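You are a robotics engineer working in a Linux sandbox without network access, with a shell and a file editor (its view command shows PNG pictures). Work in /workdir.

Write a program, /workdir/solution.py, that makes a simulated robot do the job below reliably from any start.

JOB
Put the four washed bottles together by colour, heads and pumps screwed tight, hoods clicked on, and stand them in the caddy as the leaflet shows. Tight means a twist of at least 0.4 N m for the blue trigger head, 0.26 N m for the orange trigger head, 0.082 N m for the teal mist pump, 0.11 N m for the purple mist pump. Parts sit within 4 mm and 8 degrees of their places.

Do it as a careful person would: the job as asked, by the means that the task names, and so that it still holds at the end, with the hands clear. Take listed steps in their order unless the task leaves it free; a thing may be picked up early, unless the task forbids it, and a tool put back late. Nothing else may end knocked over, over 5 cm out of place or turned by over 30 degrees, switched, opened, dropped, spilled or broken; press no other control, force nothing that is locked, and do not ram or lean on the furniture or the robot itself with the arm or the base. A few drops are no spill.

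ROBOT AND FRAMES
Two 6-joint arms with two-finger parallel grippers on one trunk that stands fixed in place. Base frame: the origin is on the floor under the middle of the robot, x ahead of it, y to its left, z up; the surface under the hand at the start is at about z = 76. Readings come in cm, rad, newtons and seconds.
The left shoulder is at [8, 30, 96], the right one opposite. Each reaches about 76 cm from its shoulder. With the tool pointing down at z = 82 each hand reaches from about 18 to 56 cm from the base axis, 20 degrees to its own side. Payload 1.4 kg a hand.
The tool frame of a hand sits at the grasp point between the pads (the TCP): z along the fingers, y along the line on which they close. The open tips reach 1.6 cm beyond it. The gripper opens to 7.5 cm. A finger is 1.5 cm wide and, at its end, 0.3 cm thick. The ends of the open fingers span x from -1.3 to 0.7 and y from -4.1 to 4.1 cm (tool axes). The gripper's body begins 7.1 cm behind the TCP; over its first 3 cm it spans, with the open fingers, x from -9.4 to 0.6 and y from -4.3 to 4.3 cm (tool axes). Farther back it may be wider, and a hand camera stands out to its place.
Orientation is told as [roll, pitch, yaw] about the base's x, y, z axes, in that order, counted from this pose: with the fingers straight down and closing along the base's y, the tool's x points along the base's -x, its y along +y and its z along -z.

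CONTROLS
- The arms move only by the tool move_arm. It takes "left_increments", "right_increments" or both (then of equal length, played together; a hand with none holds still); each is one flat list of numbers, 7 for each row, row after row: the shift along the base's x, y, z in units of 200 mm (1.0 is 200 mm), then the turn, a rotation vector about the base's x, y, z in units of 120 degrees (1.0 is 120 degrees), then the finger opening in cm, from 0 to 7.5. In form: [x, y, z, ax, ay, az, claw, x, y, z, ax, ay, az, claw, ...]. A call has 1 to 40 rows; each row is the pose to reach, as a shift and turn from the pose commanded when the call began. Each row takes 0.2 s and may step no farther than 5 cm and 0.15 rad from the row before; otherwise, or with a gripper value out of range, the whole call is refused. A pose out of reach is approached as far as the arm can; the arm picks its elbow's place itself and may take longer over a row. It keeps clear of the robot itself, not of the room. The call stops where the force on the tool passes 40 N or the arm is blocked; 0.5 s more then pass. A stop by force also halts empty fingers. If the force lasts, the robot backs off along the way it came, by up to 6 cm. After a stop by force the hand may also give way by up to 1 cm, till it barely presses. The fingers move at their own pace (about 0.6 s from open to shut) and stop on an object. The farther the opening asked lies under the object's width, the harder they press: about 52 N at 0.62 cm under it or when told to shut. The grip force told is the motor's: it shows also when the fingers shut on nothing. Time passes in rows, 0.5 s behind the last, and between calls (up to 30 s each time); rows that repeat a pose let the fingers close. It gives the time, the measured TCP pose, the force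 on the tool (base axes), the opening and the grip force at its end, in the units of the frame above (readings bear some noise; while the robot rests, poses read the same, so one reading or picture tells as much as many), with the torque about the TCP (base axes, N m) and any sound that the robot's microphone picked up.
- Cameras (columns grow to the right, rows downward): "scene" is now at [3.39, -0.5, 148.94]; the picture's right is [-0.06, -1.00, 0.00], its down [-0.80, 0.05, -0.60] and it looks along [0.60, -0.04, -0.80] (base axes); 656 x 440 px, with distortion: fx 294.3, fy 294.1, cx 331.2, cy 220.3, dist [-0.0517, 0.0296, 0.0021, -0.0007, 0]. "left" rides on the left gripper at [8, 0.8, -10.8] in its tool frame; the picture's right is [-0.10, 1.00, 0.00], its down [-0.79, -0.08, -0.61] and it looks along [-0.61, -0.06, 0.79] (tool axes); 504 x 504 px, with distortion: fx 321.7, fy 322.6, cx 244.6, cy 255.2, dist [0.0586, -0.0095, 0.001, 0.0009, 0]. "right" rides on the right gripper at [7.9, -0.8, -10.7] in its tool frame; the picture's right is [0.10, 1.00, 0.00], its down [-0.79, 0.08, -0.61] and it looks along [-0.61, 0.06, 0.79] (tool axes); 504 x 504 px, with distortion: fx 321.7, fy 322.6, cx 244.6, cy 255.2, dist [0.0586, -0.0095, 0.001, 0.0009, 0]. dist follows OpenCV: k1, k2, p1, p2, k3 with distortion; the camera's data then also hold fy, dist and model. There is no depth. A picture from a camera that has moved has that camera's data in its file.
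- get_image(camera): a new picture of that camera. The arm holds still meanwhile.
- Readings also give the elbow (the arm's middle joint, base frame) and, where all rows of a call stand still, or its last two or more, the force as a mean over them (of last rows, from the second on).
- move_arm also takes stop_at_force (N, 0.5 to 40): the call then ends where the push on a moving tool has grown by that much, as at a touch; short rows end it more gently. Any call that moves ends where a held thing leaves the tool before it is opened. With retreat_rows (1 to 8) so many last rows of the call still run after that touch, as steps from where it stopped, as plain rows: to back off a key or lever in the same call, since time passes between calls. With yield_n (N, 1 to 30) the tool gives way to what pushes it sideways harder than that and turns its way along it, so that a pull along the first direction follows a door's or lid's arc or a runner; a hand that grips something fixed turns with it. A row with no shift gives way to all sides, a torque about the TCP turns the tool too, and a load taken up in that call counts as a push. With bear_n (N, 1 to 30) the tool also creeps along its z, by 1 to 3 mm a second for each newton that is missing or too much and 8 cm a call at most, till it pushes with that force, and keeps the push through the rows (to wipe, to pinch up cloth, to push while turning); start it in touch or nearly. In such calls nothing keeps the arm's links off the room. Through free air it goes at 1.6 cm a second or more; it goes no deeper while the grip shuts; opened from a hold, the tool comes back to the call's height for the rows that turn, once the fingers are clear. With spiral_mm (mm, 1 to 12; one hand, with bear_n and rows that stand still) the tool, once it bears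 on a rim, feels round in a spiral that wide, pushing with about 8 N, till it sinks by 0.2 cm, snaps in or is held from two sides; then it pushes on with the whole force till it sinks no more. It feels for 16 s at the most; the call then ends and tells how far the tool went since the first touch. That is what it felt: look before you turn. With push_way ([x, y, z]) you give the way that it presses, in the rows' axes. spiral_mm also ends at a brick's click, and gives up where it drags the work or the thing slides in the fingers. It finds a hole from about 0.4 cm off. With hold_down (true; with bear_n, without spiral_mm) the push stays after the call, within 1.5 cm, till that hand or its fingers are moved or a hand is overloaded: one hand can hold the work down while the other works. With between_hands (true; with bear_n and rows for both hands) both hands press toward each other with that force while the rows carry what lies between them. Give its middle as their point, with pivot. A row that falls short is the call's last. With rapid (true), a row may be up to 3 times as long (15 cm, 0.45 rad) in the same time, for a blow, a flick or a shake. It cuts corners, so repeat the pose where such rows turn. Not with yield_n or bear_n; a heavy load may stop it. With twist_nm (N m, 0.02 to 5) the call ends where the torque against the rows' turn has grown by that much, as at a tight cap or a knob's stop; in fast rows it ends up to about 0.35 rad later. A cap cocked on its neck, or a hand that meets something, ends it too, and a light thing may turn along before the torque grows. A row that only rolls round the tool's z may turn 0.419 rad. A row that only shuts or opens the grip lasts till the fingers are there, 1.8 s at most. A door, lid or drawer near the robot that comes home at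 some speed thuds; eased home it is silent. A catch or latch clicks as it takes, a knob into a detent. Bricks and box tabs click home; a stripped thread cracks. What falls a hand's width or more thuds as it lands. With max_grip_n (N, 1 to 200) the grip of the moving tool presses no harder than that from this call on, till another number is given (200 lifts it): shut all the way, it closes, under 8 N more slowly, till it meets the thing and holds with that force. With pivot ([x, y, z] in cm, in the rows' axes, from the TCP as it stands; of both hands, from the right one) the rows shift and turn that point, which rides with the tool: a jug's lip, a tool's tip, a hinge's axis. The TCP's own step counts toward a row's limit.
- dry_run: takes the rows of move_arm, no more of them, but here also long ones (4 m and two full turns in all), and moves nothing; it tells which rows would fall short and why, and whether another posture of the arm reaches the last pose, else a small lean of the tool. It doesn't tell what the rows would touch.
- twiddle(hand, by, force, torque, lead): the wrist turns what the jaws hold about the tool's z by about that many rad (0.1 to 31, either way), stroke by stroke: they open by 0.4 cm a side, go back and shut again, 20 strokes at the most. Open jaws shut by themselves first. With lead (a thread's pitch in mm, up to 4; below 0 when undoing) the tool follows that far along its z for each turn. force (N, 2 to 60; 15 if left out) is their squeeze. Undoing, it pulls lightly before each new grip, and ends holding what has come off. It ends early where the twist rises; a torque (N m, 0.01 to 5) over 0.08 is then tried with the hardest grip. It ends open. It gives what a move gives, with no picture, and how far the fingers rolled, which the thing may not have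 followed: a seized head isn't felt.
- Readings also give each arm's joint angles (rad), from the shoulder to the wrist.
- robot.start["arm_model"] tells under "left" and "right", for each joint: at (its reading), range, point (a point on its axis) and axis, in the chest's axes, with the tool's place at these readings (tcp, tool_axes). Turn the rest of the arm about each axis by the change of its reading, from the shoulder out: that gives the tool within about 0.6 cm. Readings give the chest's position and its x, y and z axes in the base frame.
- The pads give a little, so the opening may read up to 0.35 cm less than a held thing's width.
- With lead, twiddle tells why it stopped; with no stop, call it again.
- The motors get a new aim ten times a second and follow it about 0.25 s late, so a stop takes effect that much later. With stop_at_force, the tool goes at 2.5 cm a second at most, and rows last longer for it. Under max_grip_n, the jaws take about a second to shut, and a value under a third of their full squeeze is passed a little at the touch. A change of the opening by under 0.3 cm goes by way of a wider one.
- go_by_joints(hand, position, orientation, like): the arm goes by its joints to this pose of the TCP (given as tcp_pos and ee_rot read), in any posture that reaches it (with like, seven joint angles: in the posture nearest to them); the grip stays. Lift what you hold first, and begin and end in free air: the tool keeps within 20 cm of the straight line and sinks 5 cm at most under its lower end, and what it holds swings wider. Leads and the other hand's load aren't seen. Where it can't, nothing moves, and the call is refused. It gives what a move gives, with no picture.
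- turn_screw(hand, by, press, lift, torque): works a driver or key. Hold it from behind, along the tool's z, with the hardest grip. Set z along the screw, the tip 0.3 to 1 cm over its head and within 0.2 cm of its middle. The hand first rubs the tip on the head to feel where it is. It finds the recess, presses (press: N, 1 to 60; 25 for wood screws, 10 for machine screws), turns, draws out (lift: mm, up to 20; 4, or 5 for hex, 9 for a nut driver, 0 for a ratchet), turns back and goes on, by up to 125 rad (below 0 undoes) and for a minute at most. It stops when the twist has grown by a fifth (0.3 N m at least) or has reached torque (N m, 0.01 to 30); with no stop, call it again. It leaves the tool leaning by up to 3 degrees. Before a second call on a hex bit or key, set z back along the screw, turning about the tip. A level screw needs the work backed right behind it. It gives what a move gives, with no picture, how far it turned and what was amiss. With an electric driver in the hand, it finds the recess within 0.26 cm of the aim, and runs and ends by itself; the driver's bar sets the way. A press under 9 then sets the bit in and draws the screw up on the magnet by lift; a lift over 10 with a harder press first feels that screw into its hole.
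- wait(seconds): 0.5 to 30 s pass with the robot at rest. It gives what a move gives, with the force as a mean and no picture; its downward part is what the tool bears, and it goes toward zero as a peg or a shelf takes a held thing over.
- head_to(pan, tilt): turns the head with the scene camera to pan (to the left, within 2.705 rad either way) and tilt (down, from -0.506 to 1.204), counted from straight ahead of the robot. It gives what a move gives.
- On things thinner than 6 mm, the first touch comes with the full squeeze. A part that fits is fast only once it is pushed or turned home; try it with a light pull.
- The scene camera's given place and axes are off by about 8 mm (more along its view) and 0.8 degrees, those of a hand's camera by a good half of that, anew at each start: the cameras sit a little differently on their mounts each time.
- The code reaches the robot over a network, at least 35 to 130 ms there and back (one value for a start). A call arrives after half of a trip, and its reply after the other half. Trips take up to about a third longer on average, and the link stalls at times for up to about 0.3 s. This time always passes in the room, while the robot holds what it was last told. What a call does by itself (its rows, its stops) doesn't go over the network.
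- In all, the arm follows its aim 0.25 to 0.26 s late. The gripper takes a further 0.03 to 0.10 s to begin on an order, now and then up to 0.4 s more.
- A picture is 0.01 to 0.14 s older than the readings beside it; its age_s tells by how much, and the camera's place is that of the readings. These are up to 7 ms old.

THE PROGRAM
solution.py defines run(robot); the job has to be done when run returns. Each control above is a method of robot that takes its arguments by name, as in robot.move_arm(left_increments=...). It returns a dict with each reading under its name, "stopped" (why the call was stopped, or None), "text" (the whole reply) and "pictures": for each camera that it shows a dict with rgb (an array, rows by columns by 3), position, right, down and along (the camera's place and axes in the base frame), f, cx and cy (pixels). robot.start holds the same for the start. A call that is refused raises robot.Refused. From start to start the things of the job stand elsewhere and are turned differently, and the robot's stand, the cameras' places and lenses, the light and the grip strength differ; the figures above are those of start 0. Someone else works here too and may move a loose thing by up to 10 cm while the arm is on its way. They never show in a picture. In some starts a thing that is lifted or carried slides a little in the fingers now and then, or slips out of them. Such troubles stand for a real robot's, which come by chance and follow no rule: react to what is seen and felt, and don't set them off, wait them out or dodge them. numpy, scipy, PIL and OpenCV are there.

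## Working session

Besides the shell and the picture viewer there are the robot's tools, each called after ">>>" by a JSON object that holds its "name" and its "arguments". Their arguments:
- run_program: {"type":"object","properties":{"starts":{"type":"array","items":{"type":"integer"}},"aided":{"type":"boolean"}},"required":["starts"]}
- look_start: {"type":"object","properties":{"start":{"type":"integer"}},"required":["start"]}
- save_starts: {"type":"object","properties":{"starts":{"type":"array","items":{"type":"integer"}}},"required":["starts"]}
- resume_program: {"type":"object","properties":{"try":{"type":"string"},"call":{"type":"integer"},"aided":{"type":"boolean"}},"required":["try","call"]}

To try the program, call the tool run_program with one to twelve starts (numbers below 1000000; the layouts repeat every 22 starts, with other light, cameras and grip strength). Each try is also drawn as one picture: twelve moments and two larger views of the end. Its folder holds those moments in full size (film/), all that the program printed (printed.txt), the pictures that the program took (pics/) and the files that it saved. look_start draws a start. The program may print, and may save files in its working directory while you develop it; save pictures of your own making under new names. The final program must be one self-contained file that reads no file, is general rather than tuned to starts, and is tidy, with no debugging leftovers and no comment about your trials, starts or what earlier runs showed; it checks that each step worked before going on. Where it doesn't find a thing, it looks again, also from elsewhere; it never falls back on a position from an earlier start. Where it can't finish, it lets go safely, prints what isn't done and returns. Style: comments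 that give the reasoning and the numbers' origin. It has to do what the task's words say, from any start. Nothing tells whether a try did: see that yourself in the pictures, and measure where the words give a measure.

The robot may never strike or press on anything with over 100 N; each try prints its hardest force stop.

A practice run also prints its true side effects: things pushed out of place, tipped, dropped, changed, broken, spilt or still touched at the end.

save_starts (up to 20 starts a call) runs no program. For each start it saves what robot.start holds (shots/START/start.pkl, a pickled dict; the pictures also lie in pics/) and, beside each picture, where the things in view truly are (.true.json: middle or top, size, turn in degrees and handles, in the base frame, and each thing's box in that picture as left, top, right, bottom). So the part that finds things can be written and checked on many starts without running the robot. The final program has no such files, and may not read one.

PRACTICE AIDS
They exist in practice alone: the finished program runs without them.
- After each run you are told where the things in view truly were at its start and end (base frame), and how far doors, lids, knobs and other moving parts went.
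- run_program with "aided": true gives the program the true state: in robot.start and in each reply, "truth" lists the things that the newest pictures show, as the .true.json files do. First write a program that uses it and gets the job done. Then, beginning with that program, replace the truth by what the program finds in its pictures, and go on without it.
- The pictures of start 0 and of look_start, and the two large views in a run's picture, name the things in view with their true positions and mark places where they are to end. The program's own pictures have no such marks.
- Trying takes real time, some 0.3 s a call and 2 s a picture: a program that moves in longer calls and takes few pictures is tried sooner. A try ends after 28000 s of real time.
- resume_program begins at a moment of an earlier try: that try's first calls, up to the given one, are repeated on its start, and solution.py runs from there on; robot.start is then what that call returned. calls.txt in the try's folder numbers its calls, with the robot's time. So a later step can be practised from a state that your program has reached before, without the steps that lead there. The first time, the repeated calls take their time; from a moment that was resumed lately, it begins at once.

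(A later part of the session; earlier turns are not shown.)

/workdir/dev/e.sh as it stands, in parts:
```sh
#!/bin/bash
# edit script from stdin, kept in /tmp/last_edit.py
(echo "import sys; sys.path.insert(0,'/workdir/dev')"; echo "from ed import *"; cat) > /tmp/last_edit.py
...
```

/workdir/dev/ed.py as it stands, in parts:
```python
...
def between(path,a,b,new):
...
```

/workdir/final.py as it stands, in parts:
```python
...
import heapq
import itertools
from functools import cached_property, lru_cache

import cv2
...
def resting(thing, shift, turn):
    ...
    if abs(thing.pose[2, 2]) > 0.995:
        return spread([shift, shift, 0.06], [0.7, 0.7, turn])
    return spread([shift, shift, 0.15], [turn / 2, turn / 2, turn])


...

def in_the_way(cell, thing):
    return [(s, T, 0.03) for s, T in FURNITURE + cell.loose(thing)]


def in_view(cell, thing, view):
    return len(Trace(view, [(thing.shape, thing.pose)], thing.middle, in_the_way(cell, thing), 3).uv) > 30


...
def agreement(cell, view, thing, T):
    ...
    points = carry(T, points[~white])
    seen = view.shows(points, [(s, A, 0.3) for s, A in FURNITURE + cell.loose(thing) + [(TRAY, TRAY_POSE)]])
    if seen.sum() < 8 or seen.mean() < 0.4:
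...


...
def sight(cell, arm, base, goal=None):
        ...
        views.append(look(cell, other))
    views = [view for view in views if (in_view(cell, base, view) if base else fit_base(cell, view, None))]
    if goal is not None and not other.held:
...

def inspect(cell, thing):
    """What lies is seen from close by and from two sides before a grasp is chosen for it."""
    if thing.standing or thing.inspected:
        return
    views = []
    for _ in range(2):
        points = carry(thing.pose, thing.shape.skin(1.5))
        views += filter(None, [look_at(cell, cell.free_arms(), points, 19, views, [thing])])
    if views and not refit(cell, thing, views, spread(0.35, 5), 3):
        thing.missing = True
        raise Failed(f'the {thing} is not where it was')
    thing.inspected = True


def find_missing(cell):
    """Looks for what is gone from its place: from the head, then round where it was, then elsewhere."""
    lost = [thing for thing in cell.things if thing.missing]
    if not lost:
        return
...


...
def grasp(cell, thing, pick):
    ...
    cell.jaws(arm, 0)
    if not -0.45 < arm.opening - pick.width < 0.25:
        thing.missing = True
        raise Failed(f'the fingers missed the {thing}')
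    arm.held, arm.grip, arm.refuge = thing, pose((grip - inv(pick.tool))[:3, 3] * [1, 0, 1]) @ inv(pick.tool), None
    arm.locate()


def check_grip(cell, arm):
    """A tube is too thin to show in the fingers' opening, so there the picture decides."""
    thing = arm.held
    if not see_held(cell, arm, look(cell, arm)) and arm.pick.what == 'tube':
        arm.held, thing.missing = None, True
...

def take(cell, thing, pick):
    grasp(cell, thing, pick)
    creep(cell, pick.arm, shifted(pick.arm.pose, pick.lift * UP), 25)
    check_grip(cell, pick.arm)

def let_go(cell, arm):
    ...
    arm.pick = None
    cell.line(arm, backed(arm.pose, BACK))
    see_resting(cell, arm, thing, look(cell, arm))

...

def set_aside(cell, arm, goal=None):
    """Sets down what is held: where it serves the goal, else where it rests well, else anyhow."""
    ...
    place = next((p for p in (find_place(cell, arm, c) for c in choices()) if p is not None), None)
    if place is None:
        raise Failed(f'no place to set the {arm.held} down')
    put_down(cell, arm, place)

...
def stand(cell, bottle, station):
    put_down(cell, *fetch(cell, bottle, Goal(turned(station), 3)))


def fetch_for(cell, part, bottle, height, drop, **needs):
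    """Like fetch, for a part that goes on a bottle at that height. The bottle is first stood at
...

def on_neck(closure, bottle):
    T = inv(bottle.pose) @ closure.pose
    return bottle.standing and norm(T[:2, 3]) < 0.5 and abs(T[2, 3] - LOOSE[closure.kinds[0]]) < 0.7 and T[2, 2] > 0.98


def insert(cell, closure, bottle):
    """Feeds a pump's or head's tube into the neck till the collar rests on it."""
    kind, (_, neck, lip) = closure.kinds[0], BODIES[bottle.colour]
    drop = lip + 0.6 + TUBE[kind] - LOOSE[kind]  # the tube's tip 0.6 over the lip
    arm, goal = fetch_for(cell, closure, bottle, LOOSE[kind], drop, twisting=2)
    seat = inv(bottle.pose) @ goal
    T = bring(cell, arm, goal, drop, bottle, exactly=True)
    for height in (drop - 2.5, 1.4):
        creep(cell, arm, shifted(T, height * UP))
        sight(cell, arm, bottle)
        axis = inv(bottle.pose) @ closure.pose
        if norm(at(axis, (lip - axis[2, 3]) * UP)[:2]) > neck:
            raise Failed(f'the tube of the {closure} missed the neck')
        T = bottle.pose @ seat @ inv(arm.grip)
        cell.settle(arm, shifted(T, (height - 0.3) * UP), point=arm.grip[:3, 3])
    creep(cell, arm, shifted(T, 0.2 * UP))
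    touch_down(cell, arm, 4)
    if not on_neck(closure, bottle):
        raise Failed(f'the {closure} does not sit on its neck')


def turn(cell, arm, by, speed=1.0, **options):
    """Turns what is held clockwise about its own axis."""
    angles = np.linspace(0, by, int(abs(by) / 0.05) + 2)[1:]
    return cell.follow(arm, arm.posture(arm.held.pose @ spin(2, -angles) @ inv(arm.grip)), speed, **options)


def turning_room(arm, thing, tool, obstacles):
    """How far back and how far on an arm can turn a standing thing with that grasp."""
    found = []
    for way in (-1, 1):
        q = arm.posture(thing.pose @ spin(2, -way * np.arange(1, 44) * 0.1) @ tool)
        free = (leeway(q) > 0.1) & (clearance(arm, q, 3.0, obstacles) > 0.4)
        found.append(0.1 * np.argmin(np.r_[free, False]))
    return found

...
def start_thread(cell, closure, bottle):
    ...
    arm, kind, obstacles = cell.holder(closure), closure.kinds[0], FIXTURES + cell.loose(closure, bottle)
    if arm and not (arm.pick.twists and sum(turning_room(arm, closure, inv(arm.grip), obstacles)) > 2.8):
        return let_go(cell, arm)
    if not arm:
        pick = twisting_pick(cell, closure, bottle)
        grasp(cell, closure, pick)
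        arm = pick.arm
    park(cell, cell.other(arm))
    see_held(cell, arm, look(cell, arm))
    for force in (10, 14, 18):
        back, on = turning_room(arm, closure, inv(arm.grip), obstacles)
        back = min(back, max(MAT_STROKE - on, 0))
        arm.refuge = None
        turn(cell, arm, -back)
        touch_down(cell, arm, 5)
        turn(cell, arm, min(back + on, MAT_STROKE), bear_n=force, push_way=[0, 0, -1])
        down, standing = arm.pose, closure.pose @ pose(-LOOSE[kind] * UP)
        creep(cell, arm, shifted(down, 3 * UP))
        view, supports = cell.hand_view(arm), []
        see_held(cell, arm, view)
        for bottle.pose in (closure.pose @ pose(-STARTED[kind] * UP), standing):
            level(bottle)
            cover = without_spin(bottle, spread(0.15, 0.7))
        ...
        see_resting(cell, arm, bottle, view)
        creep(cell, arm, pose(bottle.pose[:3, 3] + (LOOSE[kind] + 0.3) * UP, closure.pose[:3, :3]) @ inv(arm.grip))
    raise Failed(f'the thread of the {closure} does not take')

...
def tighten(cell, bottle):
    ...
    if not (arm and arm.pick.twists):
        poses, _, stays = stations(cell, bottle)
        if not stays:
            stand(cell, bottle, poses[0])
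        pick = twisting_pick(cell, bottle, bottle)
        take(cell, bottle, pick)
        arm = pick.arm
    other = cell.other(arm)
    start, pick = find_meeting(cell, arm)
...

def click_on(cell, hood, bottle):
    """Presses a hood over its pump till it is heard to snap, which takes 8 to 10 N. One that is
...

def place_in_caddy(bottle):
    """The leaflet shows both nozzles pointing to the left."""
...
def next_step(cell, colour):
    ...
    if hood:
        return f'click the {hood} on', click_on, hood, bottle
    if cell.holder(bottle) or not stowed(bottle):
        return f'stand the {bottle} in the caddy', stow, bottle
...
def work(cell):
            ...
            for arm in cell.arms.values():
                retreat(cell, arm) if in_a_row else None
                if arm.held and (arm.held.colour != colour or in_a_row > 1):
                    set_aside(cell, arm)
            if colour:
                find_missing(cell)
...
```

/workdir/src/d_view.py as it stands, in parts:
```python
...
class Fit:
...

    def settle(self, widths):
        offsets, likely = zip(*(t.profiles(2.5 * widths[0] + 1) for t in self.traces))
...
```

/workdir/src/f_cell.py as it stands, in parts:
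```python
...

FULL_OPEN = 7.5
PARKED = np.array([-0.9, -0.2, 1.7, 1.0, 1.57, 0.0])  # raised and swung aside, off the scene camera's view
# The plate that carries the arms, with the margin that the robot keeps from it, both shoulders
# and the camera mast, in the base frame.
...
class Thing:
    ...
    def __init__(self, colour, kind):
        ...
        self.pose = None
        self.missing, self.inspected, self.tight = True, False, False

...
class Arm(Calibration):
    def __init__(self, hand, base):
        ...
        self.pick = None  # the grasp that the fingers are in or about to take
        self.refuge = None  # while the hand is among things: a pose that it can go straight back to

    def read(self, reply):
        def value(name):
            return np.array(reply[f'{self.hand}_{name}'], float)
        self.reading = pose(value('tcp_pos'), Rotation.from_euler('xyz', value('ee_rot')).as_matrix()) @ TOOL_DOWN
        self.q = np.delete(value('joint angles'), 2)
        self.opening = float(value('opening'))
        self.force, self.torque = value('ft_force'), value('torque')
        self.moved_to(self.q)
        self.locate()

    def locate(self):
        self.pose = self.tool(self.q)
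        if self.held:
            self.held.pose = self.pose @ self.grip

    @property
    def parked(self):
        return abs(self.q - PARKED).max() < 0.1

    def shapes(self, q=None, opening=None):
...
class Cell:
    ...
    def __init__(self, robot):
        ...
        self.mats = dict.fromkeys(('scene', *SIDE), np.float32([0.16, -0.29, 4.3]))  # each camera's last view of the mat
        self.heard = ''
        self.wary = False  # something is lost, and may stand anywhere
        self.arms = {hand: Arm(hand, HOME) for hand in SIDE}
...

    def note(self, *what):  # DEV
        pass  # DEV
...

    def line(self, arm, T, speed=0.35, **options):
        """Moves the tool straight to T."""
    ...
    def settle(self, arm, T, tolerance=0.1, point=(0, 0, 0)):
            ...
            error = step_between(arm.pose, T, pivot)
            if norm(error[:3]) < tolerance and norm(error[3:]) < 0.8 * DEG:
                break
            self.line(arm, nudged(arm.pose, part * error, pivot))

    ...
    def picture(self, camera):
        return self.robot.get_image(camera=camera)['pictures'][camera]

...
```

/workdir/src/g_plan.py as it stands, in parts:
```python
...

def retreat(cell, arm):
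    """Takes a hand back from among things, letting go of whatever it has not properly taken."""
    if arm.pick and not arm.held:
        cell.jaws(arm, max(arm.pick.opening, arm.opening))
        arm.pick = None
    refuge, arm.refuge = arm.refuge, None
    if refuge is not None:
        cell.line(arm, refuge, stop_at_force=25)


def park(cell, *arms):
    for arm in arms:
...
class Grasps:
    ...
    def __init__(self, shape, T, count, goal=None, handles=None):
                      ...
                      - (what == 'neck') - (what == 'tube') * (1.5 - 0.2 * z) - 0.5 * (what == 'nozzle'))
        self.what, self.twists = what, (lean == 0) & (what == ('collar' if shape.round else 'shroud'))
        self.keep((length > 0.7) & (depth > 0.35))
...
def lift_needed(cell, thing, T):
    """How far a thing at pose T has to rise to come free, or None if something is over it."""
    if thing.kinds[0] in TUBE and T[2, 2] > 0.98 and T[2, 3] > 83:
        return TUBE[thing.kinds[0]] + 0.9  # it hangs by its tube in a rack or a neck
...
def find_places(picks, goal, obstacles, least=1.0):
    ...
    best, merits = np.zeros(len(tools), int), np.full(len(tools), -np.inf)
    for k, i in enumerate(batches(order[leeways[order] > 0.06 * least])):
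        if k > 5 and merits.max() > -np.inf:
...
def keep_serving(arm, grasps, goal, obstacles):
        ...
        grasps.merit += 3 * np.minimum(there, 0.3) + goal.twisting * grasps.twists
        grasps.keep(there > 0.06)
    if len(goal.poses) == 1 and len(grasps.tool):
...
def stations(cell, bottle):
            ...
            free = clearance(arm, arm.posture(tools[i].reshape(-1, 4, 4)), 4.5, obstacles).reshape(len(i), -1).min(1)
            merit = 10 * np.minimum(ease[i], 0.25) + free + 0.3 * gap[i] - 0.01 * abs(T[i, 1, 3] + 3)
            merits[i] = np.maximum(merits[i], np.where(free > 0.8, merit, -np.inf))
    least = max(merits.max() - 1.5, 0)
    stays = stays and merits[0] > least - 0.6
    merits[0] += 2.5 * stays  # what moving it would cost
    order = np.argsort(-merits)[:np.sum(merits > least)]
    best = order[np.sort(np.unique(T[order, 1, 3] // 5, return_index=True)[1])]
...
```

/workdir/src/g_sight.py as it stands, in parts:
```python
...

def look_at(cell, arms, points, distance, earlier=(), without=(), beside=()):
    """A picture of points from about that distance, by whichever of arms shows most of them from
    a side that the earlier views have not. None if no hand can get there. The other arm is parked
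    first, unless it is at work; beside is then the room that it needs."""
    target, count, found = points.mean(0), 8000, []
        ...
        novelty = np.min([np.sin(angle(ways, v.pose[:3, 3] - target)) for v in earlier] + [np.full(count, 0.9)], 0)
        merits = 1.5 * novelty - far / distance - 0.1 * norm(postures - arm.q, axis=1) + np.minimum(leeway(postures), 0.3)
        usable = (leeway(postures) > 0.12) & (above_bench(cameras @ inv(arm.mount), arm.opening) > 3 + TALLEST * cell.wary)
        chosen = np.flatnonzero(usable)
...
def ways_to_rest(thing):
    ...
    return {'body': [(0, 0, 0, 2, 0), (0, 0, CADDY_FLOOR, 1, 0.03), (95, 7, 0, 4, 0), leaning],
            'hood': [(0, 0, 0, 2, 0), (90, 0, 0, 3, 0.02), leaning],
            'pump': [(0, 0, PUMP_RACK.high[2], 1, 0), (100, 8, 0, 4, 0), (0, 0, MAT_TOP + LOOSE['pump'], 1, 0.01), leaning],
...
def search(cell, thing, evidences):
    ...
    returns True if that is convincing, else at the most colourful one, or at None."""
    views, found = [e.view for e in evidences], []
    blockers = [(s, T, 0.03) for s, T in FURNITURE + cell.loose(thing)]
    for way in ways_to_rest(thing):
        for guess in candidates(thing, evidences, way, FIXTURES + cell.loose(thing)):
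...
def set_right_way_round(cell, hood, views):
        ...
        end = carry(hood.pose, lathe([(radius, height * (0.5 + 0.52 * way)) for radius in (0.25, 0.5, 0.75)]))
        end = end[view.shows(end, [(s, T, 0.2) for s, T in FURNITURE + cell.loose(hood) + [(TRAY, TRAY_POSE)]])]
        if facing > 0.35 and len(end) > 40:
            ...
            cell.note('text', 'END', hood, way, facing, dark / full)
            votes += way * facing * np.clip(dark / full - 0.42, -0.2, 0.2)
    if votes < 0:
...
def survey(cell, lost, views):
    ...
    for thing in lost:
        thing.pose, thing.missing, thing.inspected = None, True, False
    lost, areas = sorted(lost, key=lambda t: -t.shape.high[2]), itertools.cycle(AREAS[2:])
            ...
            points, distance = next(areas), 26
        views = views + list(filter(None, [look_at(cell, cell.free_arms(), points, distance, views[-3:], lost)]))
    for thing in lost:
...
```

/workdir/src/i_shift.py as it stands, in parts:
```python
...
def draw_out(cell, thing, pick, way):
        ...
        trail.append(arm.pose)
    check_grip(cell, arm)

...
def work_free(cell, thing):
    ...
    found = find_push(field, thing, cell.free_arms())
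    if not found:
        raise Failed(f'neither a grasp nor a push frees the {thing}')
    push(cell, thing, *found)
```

View /workdir/v/a.png

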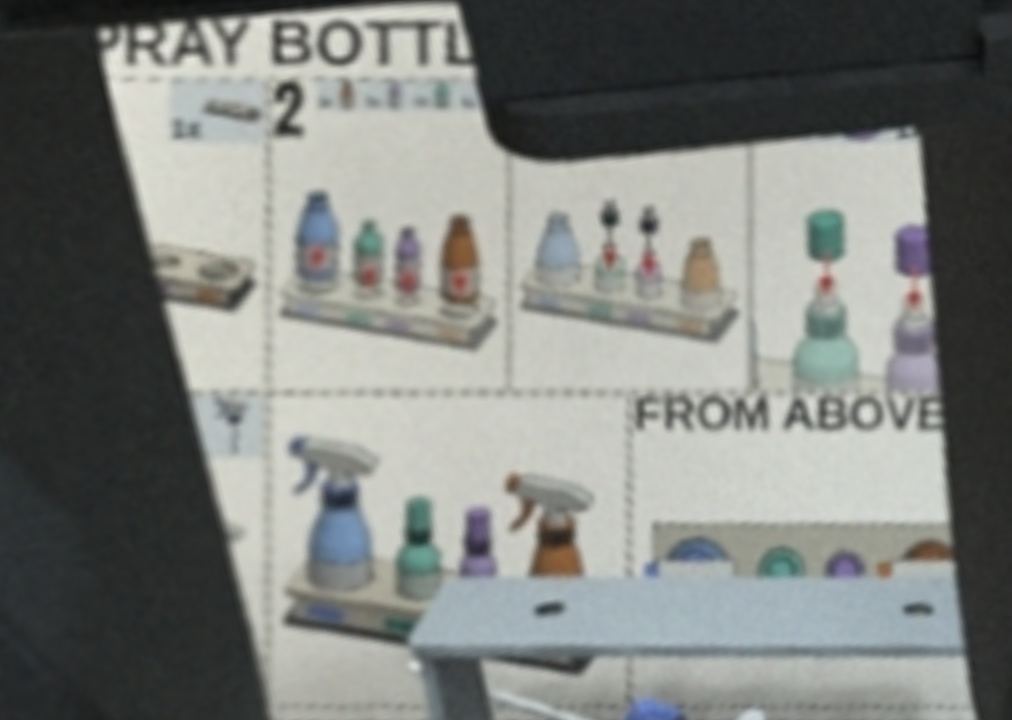

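```bash
cd /workdir; dev/e.sh <<'E'
sub('a_geom',"import itertools\n","import itertools\nimport re\n")
sub('g_sight',"np.clip(dark / full - 0.42, -0.2, 0.2)","np.clip(dark / full - 0.5, -0.25, 0.25)")
sub('g_sight',"def look_at(cell, arms, points, distance, earlier=(), without=(), beside=()):","def look_at(cell, arms, points, distance, earlier=(), without=(), beside=(), side=(0, 0, 0)):")
sub('g_sight',"""    a side that the earlier views have not. None if no hand can get there. The other arm is parked
    first, unless it is at work; beside is then the room that it needs.\"\"\"""","""    a side that the earlier views have not, or from the side given. None if no hand can get there.
    The other arm is parked first, unless it is at work; beside is then the room that it needs.\"\"\"""")
sub('g_sight',"""        merits = 1.5 * novelty - far / distance - 0.1 * norm(postures - arm.q, axis=1) + np.minimum(leeway(postures), 0.3)
""","""        merits = (1.5 * novelty - 4 * abs(ways @ side - 0.65) - far / distance - 0.1 * norm(postures - arm.q, axis=1)
                  + np.minimum(leeway(postures), 0.3))
""")
sub('g_sight',"""'hood': [(0, 0, 0, 2, 0), (90, 0, 0, 3, 0.02), leaning],""","""'hood': [(0, 0, 0, 2, 0), (90, 0, 0, 3, 0.02), (0, 0, MAT_TOP + HOOD_SEAT, 1, 0.02), leaning],""")
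sub('g_sight',"thing.pose, thing.missing, thing.inspected = None, True, False","thing.pose, thing.missing, thing.inspected, thing.stationed = None, True, False, False")
sub('g_sight',"""        views = views + list(filter(None, [look_at(cell, cell.free_arms(), points, distance, views[-3:], lost)]))""",
"""        views = views[-3:] + list(filter(None, [look_at(cell, cell.free_arms(), points, distance, views[-3:], lost)]))""")
between('g_track',"def inspect(cell, thing):","def find_missing",'''def inspect(cell, thing):
    """What lies is seen from close by and from two sides before a grasp is chosen for it; a hood
    from both its ends."""
    if thing.standing or thing.inspected:
        return
    views, hood = [], thing.kinds == ('hood',)
    for way in (1, -1):
        points, side = carry(thing.pose, thing.shape.skin(1.5)), hood * way * thing.pose[:3, 2]
        views += filter(None, [look_at(cell, cell.free_arms(), points, 19, views, [thing], side=side)])
    if views and not refit(cell, thing, views, spread(0.35, 5), 3):
        thing.missing = True
        raise Failed(f'the {thing} is not where it was')
    if hood:
        set_right_way_round(cell, thing, views)
    thing.inspected = True


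''')
sub('g_track',"""def in_view(cell, thing, view):
    return len(Trace(view, [(thing.shape, thing.pose)], thing.middle, in_the_way(cell, thing), 3).uv) > 30""",
"""def in_view(cell, thing, view, least=30):
    return len(Trace(view, [(thing.shape, thing.pose)], thing.middle, in_the_way(cell, thing), 3).uv) > least""")
sub('g_track',"(in_view(cell, base, view) if base else","(in_view(cell, base, view, 70) if base else")
sub('g_track',"return spread([shift, shift, 0.06], [0.7, 0.7, turn])","return spread([shift, shift, 0.06], [0.4, 0.4, turn] if thing.kinds[0] == 'body' else [1, 1, turn])")
sub('g_track',"""    return [(s, T, 0.03) for s, T in FURNITURE + cell.loose(thing)]""","""    return [(s, T, 0.03) for s, T in FURNITURE + [(TRAY, TRAY_POSE)] + cell.loose(thing)]""")
sub('g_track',"""[(s, A, 0.3) for s, A in FURNITURE + cell.loose(thing) + [(TRAY, TRAY_POSE)]]""","""in_the_way(cell, thing, 0.3)""")
sub('g_track',"""def in_the_way(cell, thing):
    return [(s, T, 0.03) for s, T in FURNITURE + [(TRAY, TRAY_POSE)] + cell.loose(thing)]


""","")
sub('g_sight',"def look_at(",'''def in_the_way(cell, thing, grow=0.03):
    """What may hide a thing."""
    return [(s, T, grow) for s, T in FURNITURE + [(TRAY, TRAY_POSE)] + cell.loose(thing)]


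def look_at(''')
sub('g_sight',"[(s, T, 0.2) for s, T in FURNITURE + cell.loose(hood) + [(TRAY, TRAY_POSE)]]","in_the_way(cell, hood, 0.2)")
sub('g_sight',"""    views, found = [e.view for e in evidences], []
    blockers = [(s, T, 0.03) for s, T in FURNITURE + cell.loose(thing)]
""","""    views, blockers, found = [e.view for e in evidences], in_the_way(cell, thing), []
""")
# cell
sub('f_cell',"        self.missing, self.inspected, self.tight = True, False, False","""        self.missing, self.inspected, self.stationed = True, False, False
        self.tight = self.clicked = False""")
sub('f_cell',"        self.refuge = None  # while","        self.snagged = False  # a thing has slid off its grasp, but is still caught in the fingers\n        self.refuge = None  # while")
sub('f_cell',"        self.heard = ''\n","")
between('f_cell',"    def read(self, reply):\n        self.reply,","    def note(",'''    def read(self, reply):
        self.reply = reply
        for arm in self.arms.values():
            arm.read(reply)
        self.listen(reply)
        for arm in self.arms.values():
            if arm.held and arm.opening < max(SHUT, arm.pick.width - 0.6):
                thing, arm.held, arm.snagged = arm.held, None, arm.opening > SHUT
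                thing.missing = True
                raise Failed(f'the {thing} slipped in the fingers')

    def listen(self, reply):
        """A hood snaps as it takes, and pops if it comes loose again."""
        misters = [t for t in self.things if 'pump' in t.kinds[1:] and t.pose is not None]
        for sound in re.findall('snap|pop', reply['text'].partition('heard:')[2]) if misters else ():
            nearest = min(misters, key=lambda t: min(norm(t.middle - arm.pose[:3, 3]) for arm in self.arms.values()))
            nearest.clicked = sound == 'snap'

''')
sub('f_cell',"FULL_OPEN = 7.5\n","FULL_OPEN = 7.5\nSHUT = 0.1  # empty fingers read 0.0, and 0.23 on a tube\n")
sub('f_cell',"""        return self.robot.get_image(camera=camera)['pictures'][camera]""","""        reply = self.robot.get_image(camera=camera)
        self.listen(reply)
        return reply['pictures'][camera]""")
between('f_cell',"    def line(self, arm, T","    def settle(",'''    def line(self, arm, T, speed=0.35, partly=False, **options):
        """Moves the tool straight to T or, if partly will do, as far as it reaches."""
        path = arm.posture(blend(arm.pose, T, np.linspace(0, 1, 25)[1:]))
        count = np.argmax(np.r_[leeway(path) < min(0, leeway(arm.q)) - 0.02, True])
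        if count < len(path) and not partly:
            raise Failed(f'the {arm.hand} arm cannot go straight there')
        return self.follow(arm, path[:count], speed, **options) if count else None

''')
sub('f_cell',"""            if norm(error[:3]) < tolerance and norm(error[3:]) < 0.8 * DEG:
                break
            self.line(arm, nudged(arm.pose, part * error, pivot))""","""            if norm(error[:3]) < tolerance and norm(error[3:]) < 0.8 * DEG or norm(arm.force) > 15:
                break
            self.line(arm, nudged(arm.pose, part * error, pivot), partly=True)""")
sub('f_cell',"""        is the place of a point given in the tool frame.\"\"\"""","""        is the place of a point given in the tool frame. It does not insist against a force.\"\"\"""")
# plan
between('g_plan',"def retreat(cell, arm):","def park(",'''def retreat(cell, arm):
    """Takes a hand back from among things, letting go of whatever it has not properly taken."""
    if arm.pick and not arm.held and not arm.snagged:
        cell.jaws(arm, max(arm.pick.opening, arm.opening))
        arm.pick = None
    refuge, arm.refuge = arm.refuge, None
    if refuge is not None:
        cell.line(arm, refuge, partly=True, stop_at_force=25)


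''')
sub('g_plan',"(lean == 0) & (what == ('collar' if shape.round else 'shroud'))","(lean == 0) & np.isin(what, ('collar', 'hood') if shape.round else 'shroud')")
sub('g_plan',"T[2, 2] > 0.98 and T[2, 3] > 83:","T[2, 2] > 0.9 and T[2, 3] > 83:")
sub('g_plan',"batches(order[leeways[order] > 0.06 * least])","batches(order[leeways[order] > 0.11 * least])")
sub('g_plan',"        grasps.keep(there > 0.06)","        grasps.keep(there > 0.1)")
sub('g_plan',"""    stays = stays and merits[0] > least - 0.6
    merits[0] += 2.5 * stays  # what moving it would cost
""","""    stays = stays and merits[0] > (0 if bottle.stationed else least - 0.6)
    if stays:
        merits[0] = max(merits[0], least - 0.6) + 2.5  # what moving it would cost
""")
sub('g_plan',"""            merit = 10 * np.minimum(ease[i], 0.25) + free + 0.3 * gap[i] - 0.01 * abs(T[i, 1, 3] + 3)
""","""            # Farther from the bench's edge, a bottle that is knocked over stays on it.
            merit = (10 * np.minimum(ease[i], 0.25) + free + 0.3 * gap[i] - 0.01 * abs(T[i, 1, 3] + 3)
                     - 0.1 * np.maximum(BENCH_X[0] + 13 - T[i, 0, 3], 0))
""")
# hands
sub('h_hands',"""    if not -0.45 < arm.opening - pick.width < 0.25:
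        thing.missing = True
        raise Failed(f'the fingers missed the {thing}')
""","""    thing.stationed = False
    if not max(SHUT, pick.width - 0.45) < arm.opening < pick.width + 0.25:
        thing.missing = True
        raise Failed(f'the fingers missed the {thing}')
""")
between('h_hands',"def check_grip(","def take(","")
sub('h_hands',"    check_grip(cell, pick.arm)","    see_held(cell, pick.arm, look(cell, pick.arm))")
sub('i_shift',"    check_grip(cell, arm)","    see_held(cell, arm, look(cell, arm))")
sub('h_hands',"    cell.line(arm, backed(arm.pose, BACK))\n","    cell.line(arm, backed(arm.pose, BACK), partly=True)\n")
sub('h_hands',"""    put_down(cell, *fetch(cell, bottle, Goal(turned(station), 3)))
""","""    put_down(cell, *fetch(cell, bottle, Goal(turned(station), 3)))
    bottle.stationed = True
""")
sub('h_hands',"def set_aside(",'''def unload(cell, arm):
    """Lets go of something that is held in an unknown way, low over a clear part of the mat."""
    x, y, around, tilt = RNG.uniform([-11, -30, 0, 0], [9, 32, 2 * np.pi, 0.6], (1500, 4)).T
    T = pose(np.c_[x, y, 0 * x + MAT_TOP + 3.5]) @ spin(2, around) @ spin(1, tilt) @ TOOL_DOWN
    free = gaps(T[:, :3, 3], FIXTURES + cell.loose(), 10, False)
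    T = T[np.argmax(free + 30 * np.minimum(reachable(arm, T, np.zeros(len(T)), 14), 0.15))]
    park(cell, cell.other(arm))
    cell.line(arm, shifted(arm.pose, 6 * UP), partly=True, stop_at_force=12)
    travel(cell, arm, arm.posture(shifted(T, 14 * UP)))
    cell.line(arm, T, stop_at_force=8)
    if arm.held:
        arm.held.missing = True
    arm.held, arm.pick, arm.snagged = None, None, False
    cell.jaws(arm, 4)
    cell.line(arm, shifted(T, 14 * UP), stop_at_force=20)


def set_aside(''')
sub('h_hands',"""    if place is None:
        raise Failed(f'no place to set the {arm.held} down')
    put_down(cell, arm, place)""","""    if place is None:
        return unload(cell, arm)
    put_down(cell, arm, place)""")
# screwing
between('j_screw',"def on_neck(","def turn(",'''def on_neck(closure, bottle):
    """Whether a collar rests on a bottle's neck or on its lip, with the tube inside."""
    T = inv(bottle.pose) @ closure.pose
    return bottle.standing and norm(T[:2, 3]) < 0.8 and -0.8 < T[2, 3] - LOOSE[closure.kinds[0]] < 1.2 and T[2, 2] > 0.93


def seated(closure, bottle):
    """A collar that is caught on the lip stands 0.75 to 0.85 cm higher than one that is over the neck."""
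    return (inv(bottle.pose) @ closure.pose)[2, 3] < LOOSE[closure.kinds[0]] + 0.42


def seat(cell, arm, bottle):
    """Lowers a held collar over the neck, in which the tube already is. It has some 1.5 mm of play;
    if it lands on the lip, it hops round in a ring. Sliding would only rock the light bottle."""
    closure = arm.held
    for hop in np.vstack([0 * UP, ring(0.2, 0, sides=3), -ring(0.2, 0, sides=3), ring(0.38, 0, sides=8)]):
        upright = swing(closure.pose[:3, 2], bottle.pose[:3, 2]) @ closure.pose[:3, :3]
        T = pose(at(bottle.pose, LOOSE[closure.kinds[0]] * UP) + hop, upright) @ inv(arm.grip)
        cell.settle(arm, shifted(T, 1.15 * UP), 0.08, arm.grip[:3, 3])
        creep(cell, arm, shifted(T, 0.3 * UP))
        touch_down(cell, arm, 4)
        cell.note('text', 'SEAT', hop, (inv(bottle.pose) @ closure.pose)[:3, 3])
        if seated(closure, bottle):
            return
        cell.line(arm, shifted(arm.pose, 0.5 * UP))
    raise Failed(f'the {closure} does not go over its neck')


def insert(cell, closure, bottle):
    """Feeds a pump's or head's tube into the neck till the collar rests on it."""
    kind, (_, neck, lip) = closure.kinds[0], BODIES[bottle.colour]
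    drop = lip + 0.6 + TUBE[kind] - LOOSE[kind]  # the tube's tip 0.6 over the lip
    arm, goal = fetch_for(cell, closure, bottle, LOOSE[kind], drop, twisting=2)
    goal = inv(bottle.pose) @ goal
    bring(cell, arm, bottle.pose @ goal, drop, bottle, exactly=True)
    for height in (drop - 2.5, 1.4):
        creep(cell, arm, shifted(bottle.pose @ goal @ inv(arm.grip), height * UP))
        sight(cell, arm, bottle)
        axis = inv(bottle.pose) @ closure.pose
        if norm(at(axis, (lip - axis[2, 3]) * UP)[:2]) > neck:
            raise Failed(f'the tube of the {closure} missed the neck')
    seat(cell, arm, bottle)


''')
sub('j_screw',"""    if not found:
        raise Failed(f'no hand reaches the {thing} from above')
    return max(found, key=lambda f: f[0])[1]""","""    return max(found, key=lambda f: f[0], default=(0, None))[1]""")
sub('j_screw',"""that can turn a pump or head through the longest stroke.\"\"\"""","""that can turn a pump or head through the longest stroke, or None.\"\"\"""")
between('j_screw',"    if arm and not (arm.pick.twists and sum(","        back, on = turning_room(arm, closure, inv(arm.grip), obstacles)\n        back = min",'''    if arm and not (arm.pick.twists and sum(turning_room(arm, closure, inv(arm.grip), obstacles)) > 2.8):
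        if not seated(closure, bottle):
            seat(cell, arm, bottle)
        return let_go(cell, arm)
    if not arm:
        pick = twisting_pick(cell, closure, bottle)
        if not pick:  # the bottle has to move first, and for that the closure comes off again
            pick = find_transfer(cell, closure, TUBE[kind] + 1, stopovers(cell, closure))
            if not pick:
                raise Failed(f'no hand reaches the {closure}')
            bottle.stationed = False
            return take(cell, closure, pick)
        grasp(cell, closure, pick)
        arm = pick.arm
    park(cell, cell.other(arm))
    see_held(cell, arm, look(cell, arm))
    for force in (10, 14, 18):
        arm.refuge = shifted(arm.pose, (TUBE[kind] + 1.5) * UP)
        if not seated(closure, bottle):
            seat(cell, arm, bottle)
''')
sub('j_screw',"""        creep(cell, arm, pose(bottle.pose[:3, 3] + (LOOSE[kind] + 0.3) * UP, closure.pose[:3, :3]) @ inv(arm.grip))
""","")
sub('j_screw',"""        poses, _, stays = stations(cell, bottle)
        if not stays:
            stand(cell, bottle, poses[0])
        pick = twisting_pick(cell, bottle, bottle)
        take(cell, bottle, pick)
        arm = pick.arm
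""","""        pick = twisting_pick(cell, bottle, bottle) if bottle.standing and not arm else None
        if not pick:
            return restation(cell, bottle)
        take(cell, bottle, pick)
        arm = pick.arm
""")
sub('h_hands',"def fetch_for(",'''def restation(cell, bottle):
    """Stands a bottle that cannot be worked on where it is at the best station elsewhere."""
    poses, _, stays = stations(cell, bottle)
    stand(cell, bottle, poses[min(stays, len(poses) - 1)])


def fetch_for(''')
between('k_job',"def click_on(","def place_in_caddy",'''def press(cell, arm, bottle, forces):
    """A hood snaps on at 8 to 10 N."""
    for force in forces:
        if not bottle.clicked:
            touch_down(cell, arm, force)


def put_hood(cell, hood, bottle):
    """Sets a hood over its pump and, if it is held from straight above, presses it on."""
    arm, goal = fetch_for(cell, hood, bottle, HOOD_SEAT, 2.5, twisting=4)
    T = bring(cell, arm, goal, 2.5, bottle, exactly=not arm.pick.twists)
    creep(cell, arm, shifted(T, 1.0 * UP))
    cell.settle(arm, shifted(T, 0.8 * UP))
    press(cell, arm, bottle, (6, 12, 16) if arm.pick.twists else (3,))
    if not bottle.clicked and (inv(bottle.pose) @ hood.pose)[2, 3] > HOOD_SEAT + 0.9:
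        raise Failed(f'the {hood} does not go over its pump')
    bottle.kinds += ('hood',)
    cell.things.remove(hood)
    arm.held = bottle
    arm.grip = inv(arm.pose) @ bottle.pose
    let_go(cell, arm)


def click_hood(cell, bottle):
    """A hood that is held a little askew does not snap, or pops off again. Let go, it rights itself
    under the fingertips."""
    tools, opening, found = turned(pose((bottle.shape.high[2] + FINGERTIP) * UP) @ TOOL_DOWN), np.full(24, 0.8), []
    for arm in cell.arms.values() if bottle.standing and not cell.holder(bottle) else ():
        T = bottle.pose @ tools
        leeways, gap = reachable(arm, T, opening, 3), room(arm, T, opening, opening, 0, standing_by(cell, arm, bottle))
        usable = np.flatnonzero((leeways > 0.08) & (gap > 0.3))
        found += [(comfort(arm, T[i], leeways[i], gap[i]), arm, tools[i]) for i in usable]
    if not found:
        return restation(cell, bottle)
    _, arm, tool = max(found, key=lambda f: f[0])
    approach(cell, arm, bottle, lambda: bottle.pose @ tool, opening[0])
    come_in(cell, arm, backed(bottle.pose @ tool, 0.7))
    press(cell, arm, bottle, (6, 12, 16, 20))
    retreat(cell, arm)
    if not bottle.clicked:
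        raise Failed(f'the hood of the {bottle} does not click on')


''')
sub('k_job',"""        return f'click the {hood} on', click_on, hood, bottle
""","""        return f'put the {hood} on', put_hood, hood, bottle
    if 'hood' in bottle.kinds and not bottle.clicked:
        return f'click the {colour} hood on', click_hood, bottle
""")
sub('k_job',"""                retreat(cell, arm) if in_a_row else None
""","""                retreat(cell, arm) if in_a_row else None
                if arm.snagged:
                    unload(cell, arm)
""")
E
python dev/build.py && python dev/undefined.py
```

```text
2931 lines
unused local centre lathe
unused local sides lathe
unused local half_width slab
unused local zs plate
unused local grow entry
unused local spacing skin
unused local side finger
unused local T fingers
unused local opening fingers
unused local z model
unused local hidden model
unused local shapes __init__
unused local parts trace
unused local without loose
unused local stops follow
unused local base find_kit
unused local side probes
unused local elbow limb_clearance
unused local handles __init__
unused local opening room
unused local width room
unused local name genexpr
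unused local grow in_the_way
unused local count first_guesses
unused local spent find_push
unused local merits find_push
unused local what work
unused globals {'run', 'finger'}
long lines 8
```

```bash
cd /workdir; ls; cat solution.py; wc -l src/*.py
```

```text
dev
final.py
pics
runs
shots
solution.py
src
src_bak1
start0
v
import sys
sys.path.insert(0,'/workdir/dev')
from drv import *
import probe
CAP.update(t=1500,fails=6)
run=main({2:lambda r:probe.probing(r,0),24:lambda r:probe.probing(r,1)}.get(START,lib.run))
   254 src/a_geom.py
    58 src/b_arm.py
   155 src/c_models.py
   226 src/d_view.py
    62 src/e_calib.py
   276 src/f_cell.py
   494 src/g_plan.py
   329 src/g_sight.py
   185 src/g_track.py
   208 src/h_hands.py
   302 src/i_shift.py
   226 src/j_screw.py
   172 src/k_job.py
  2947 total
```

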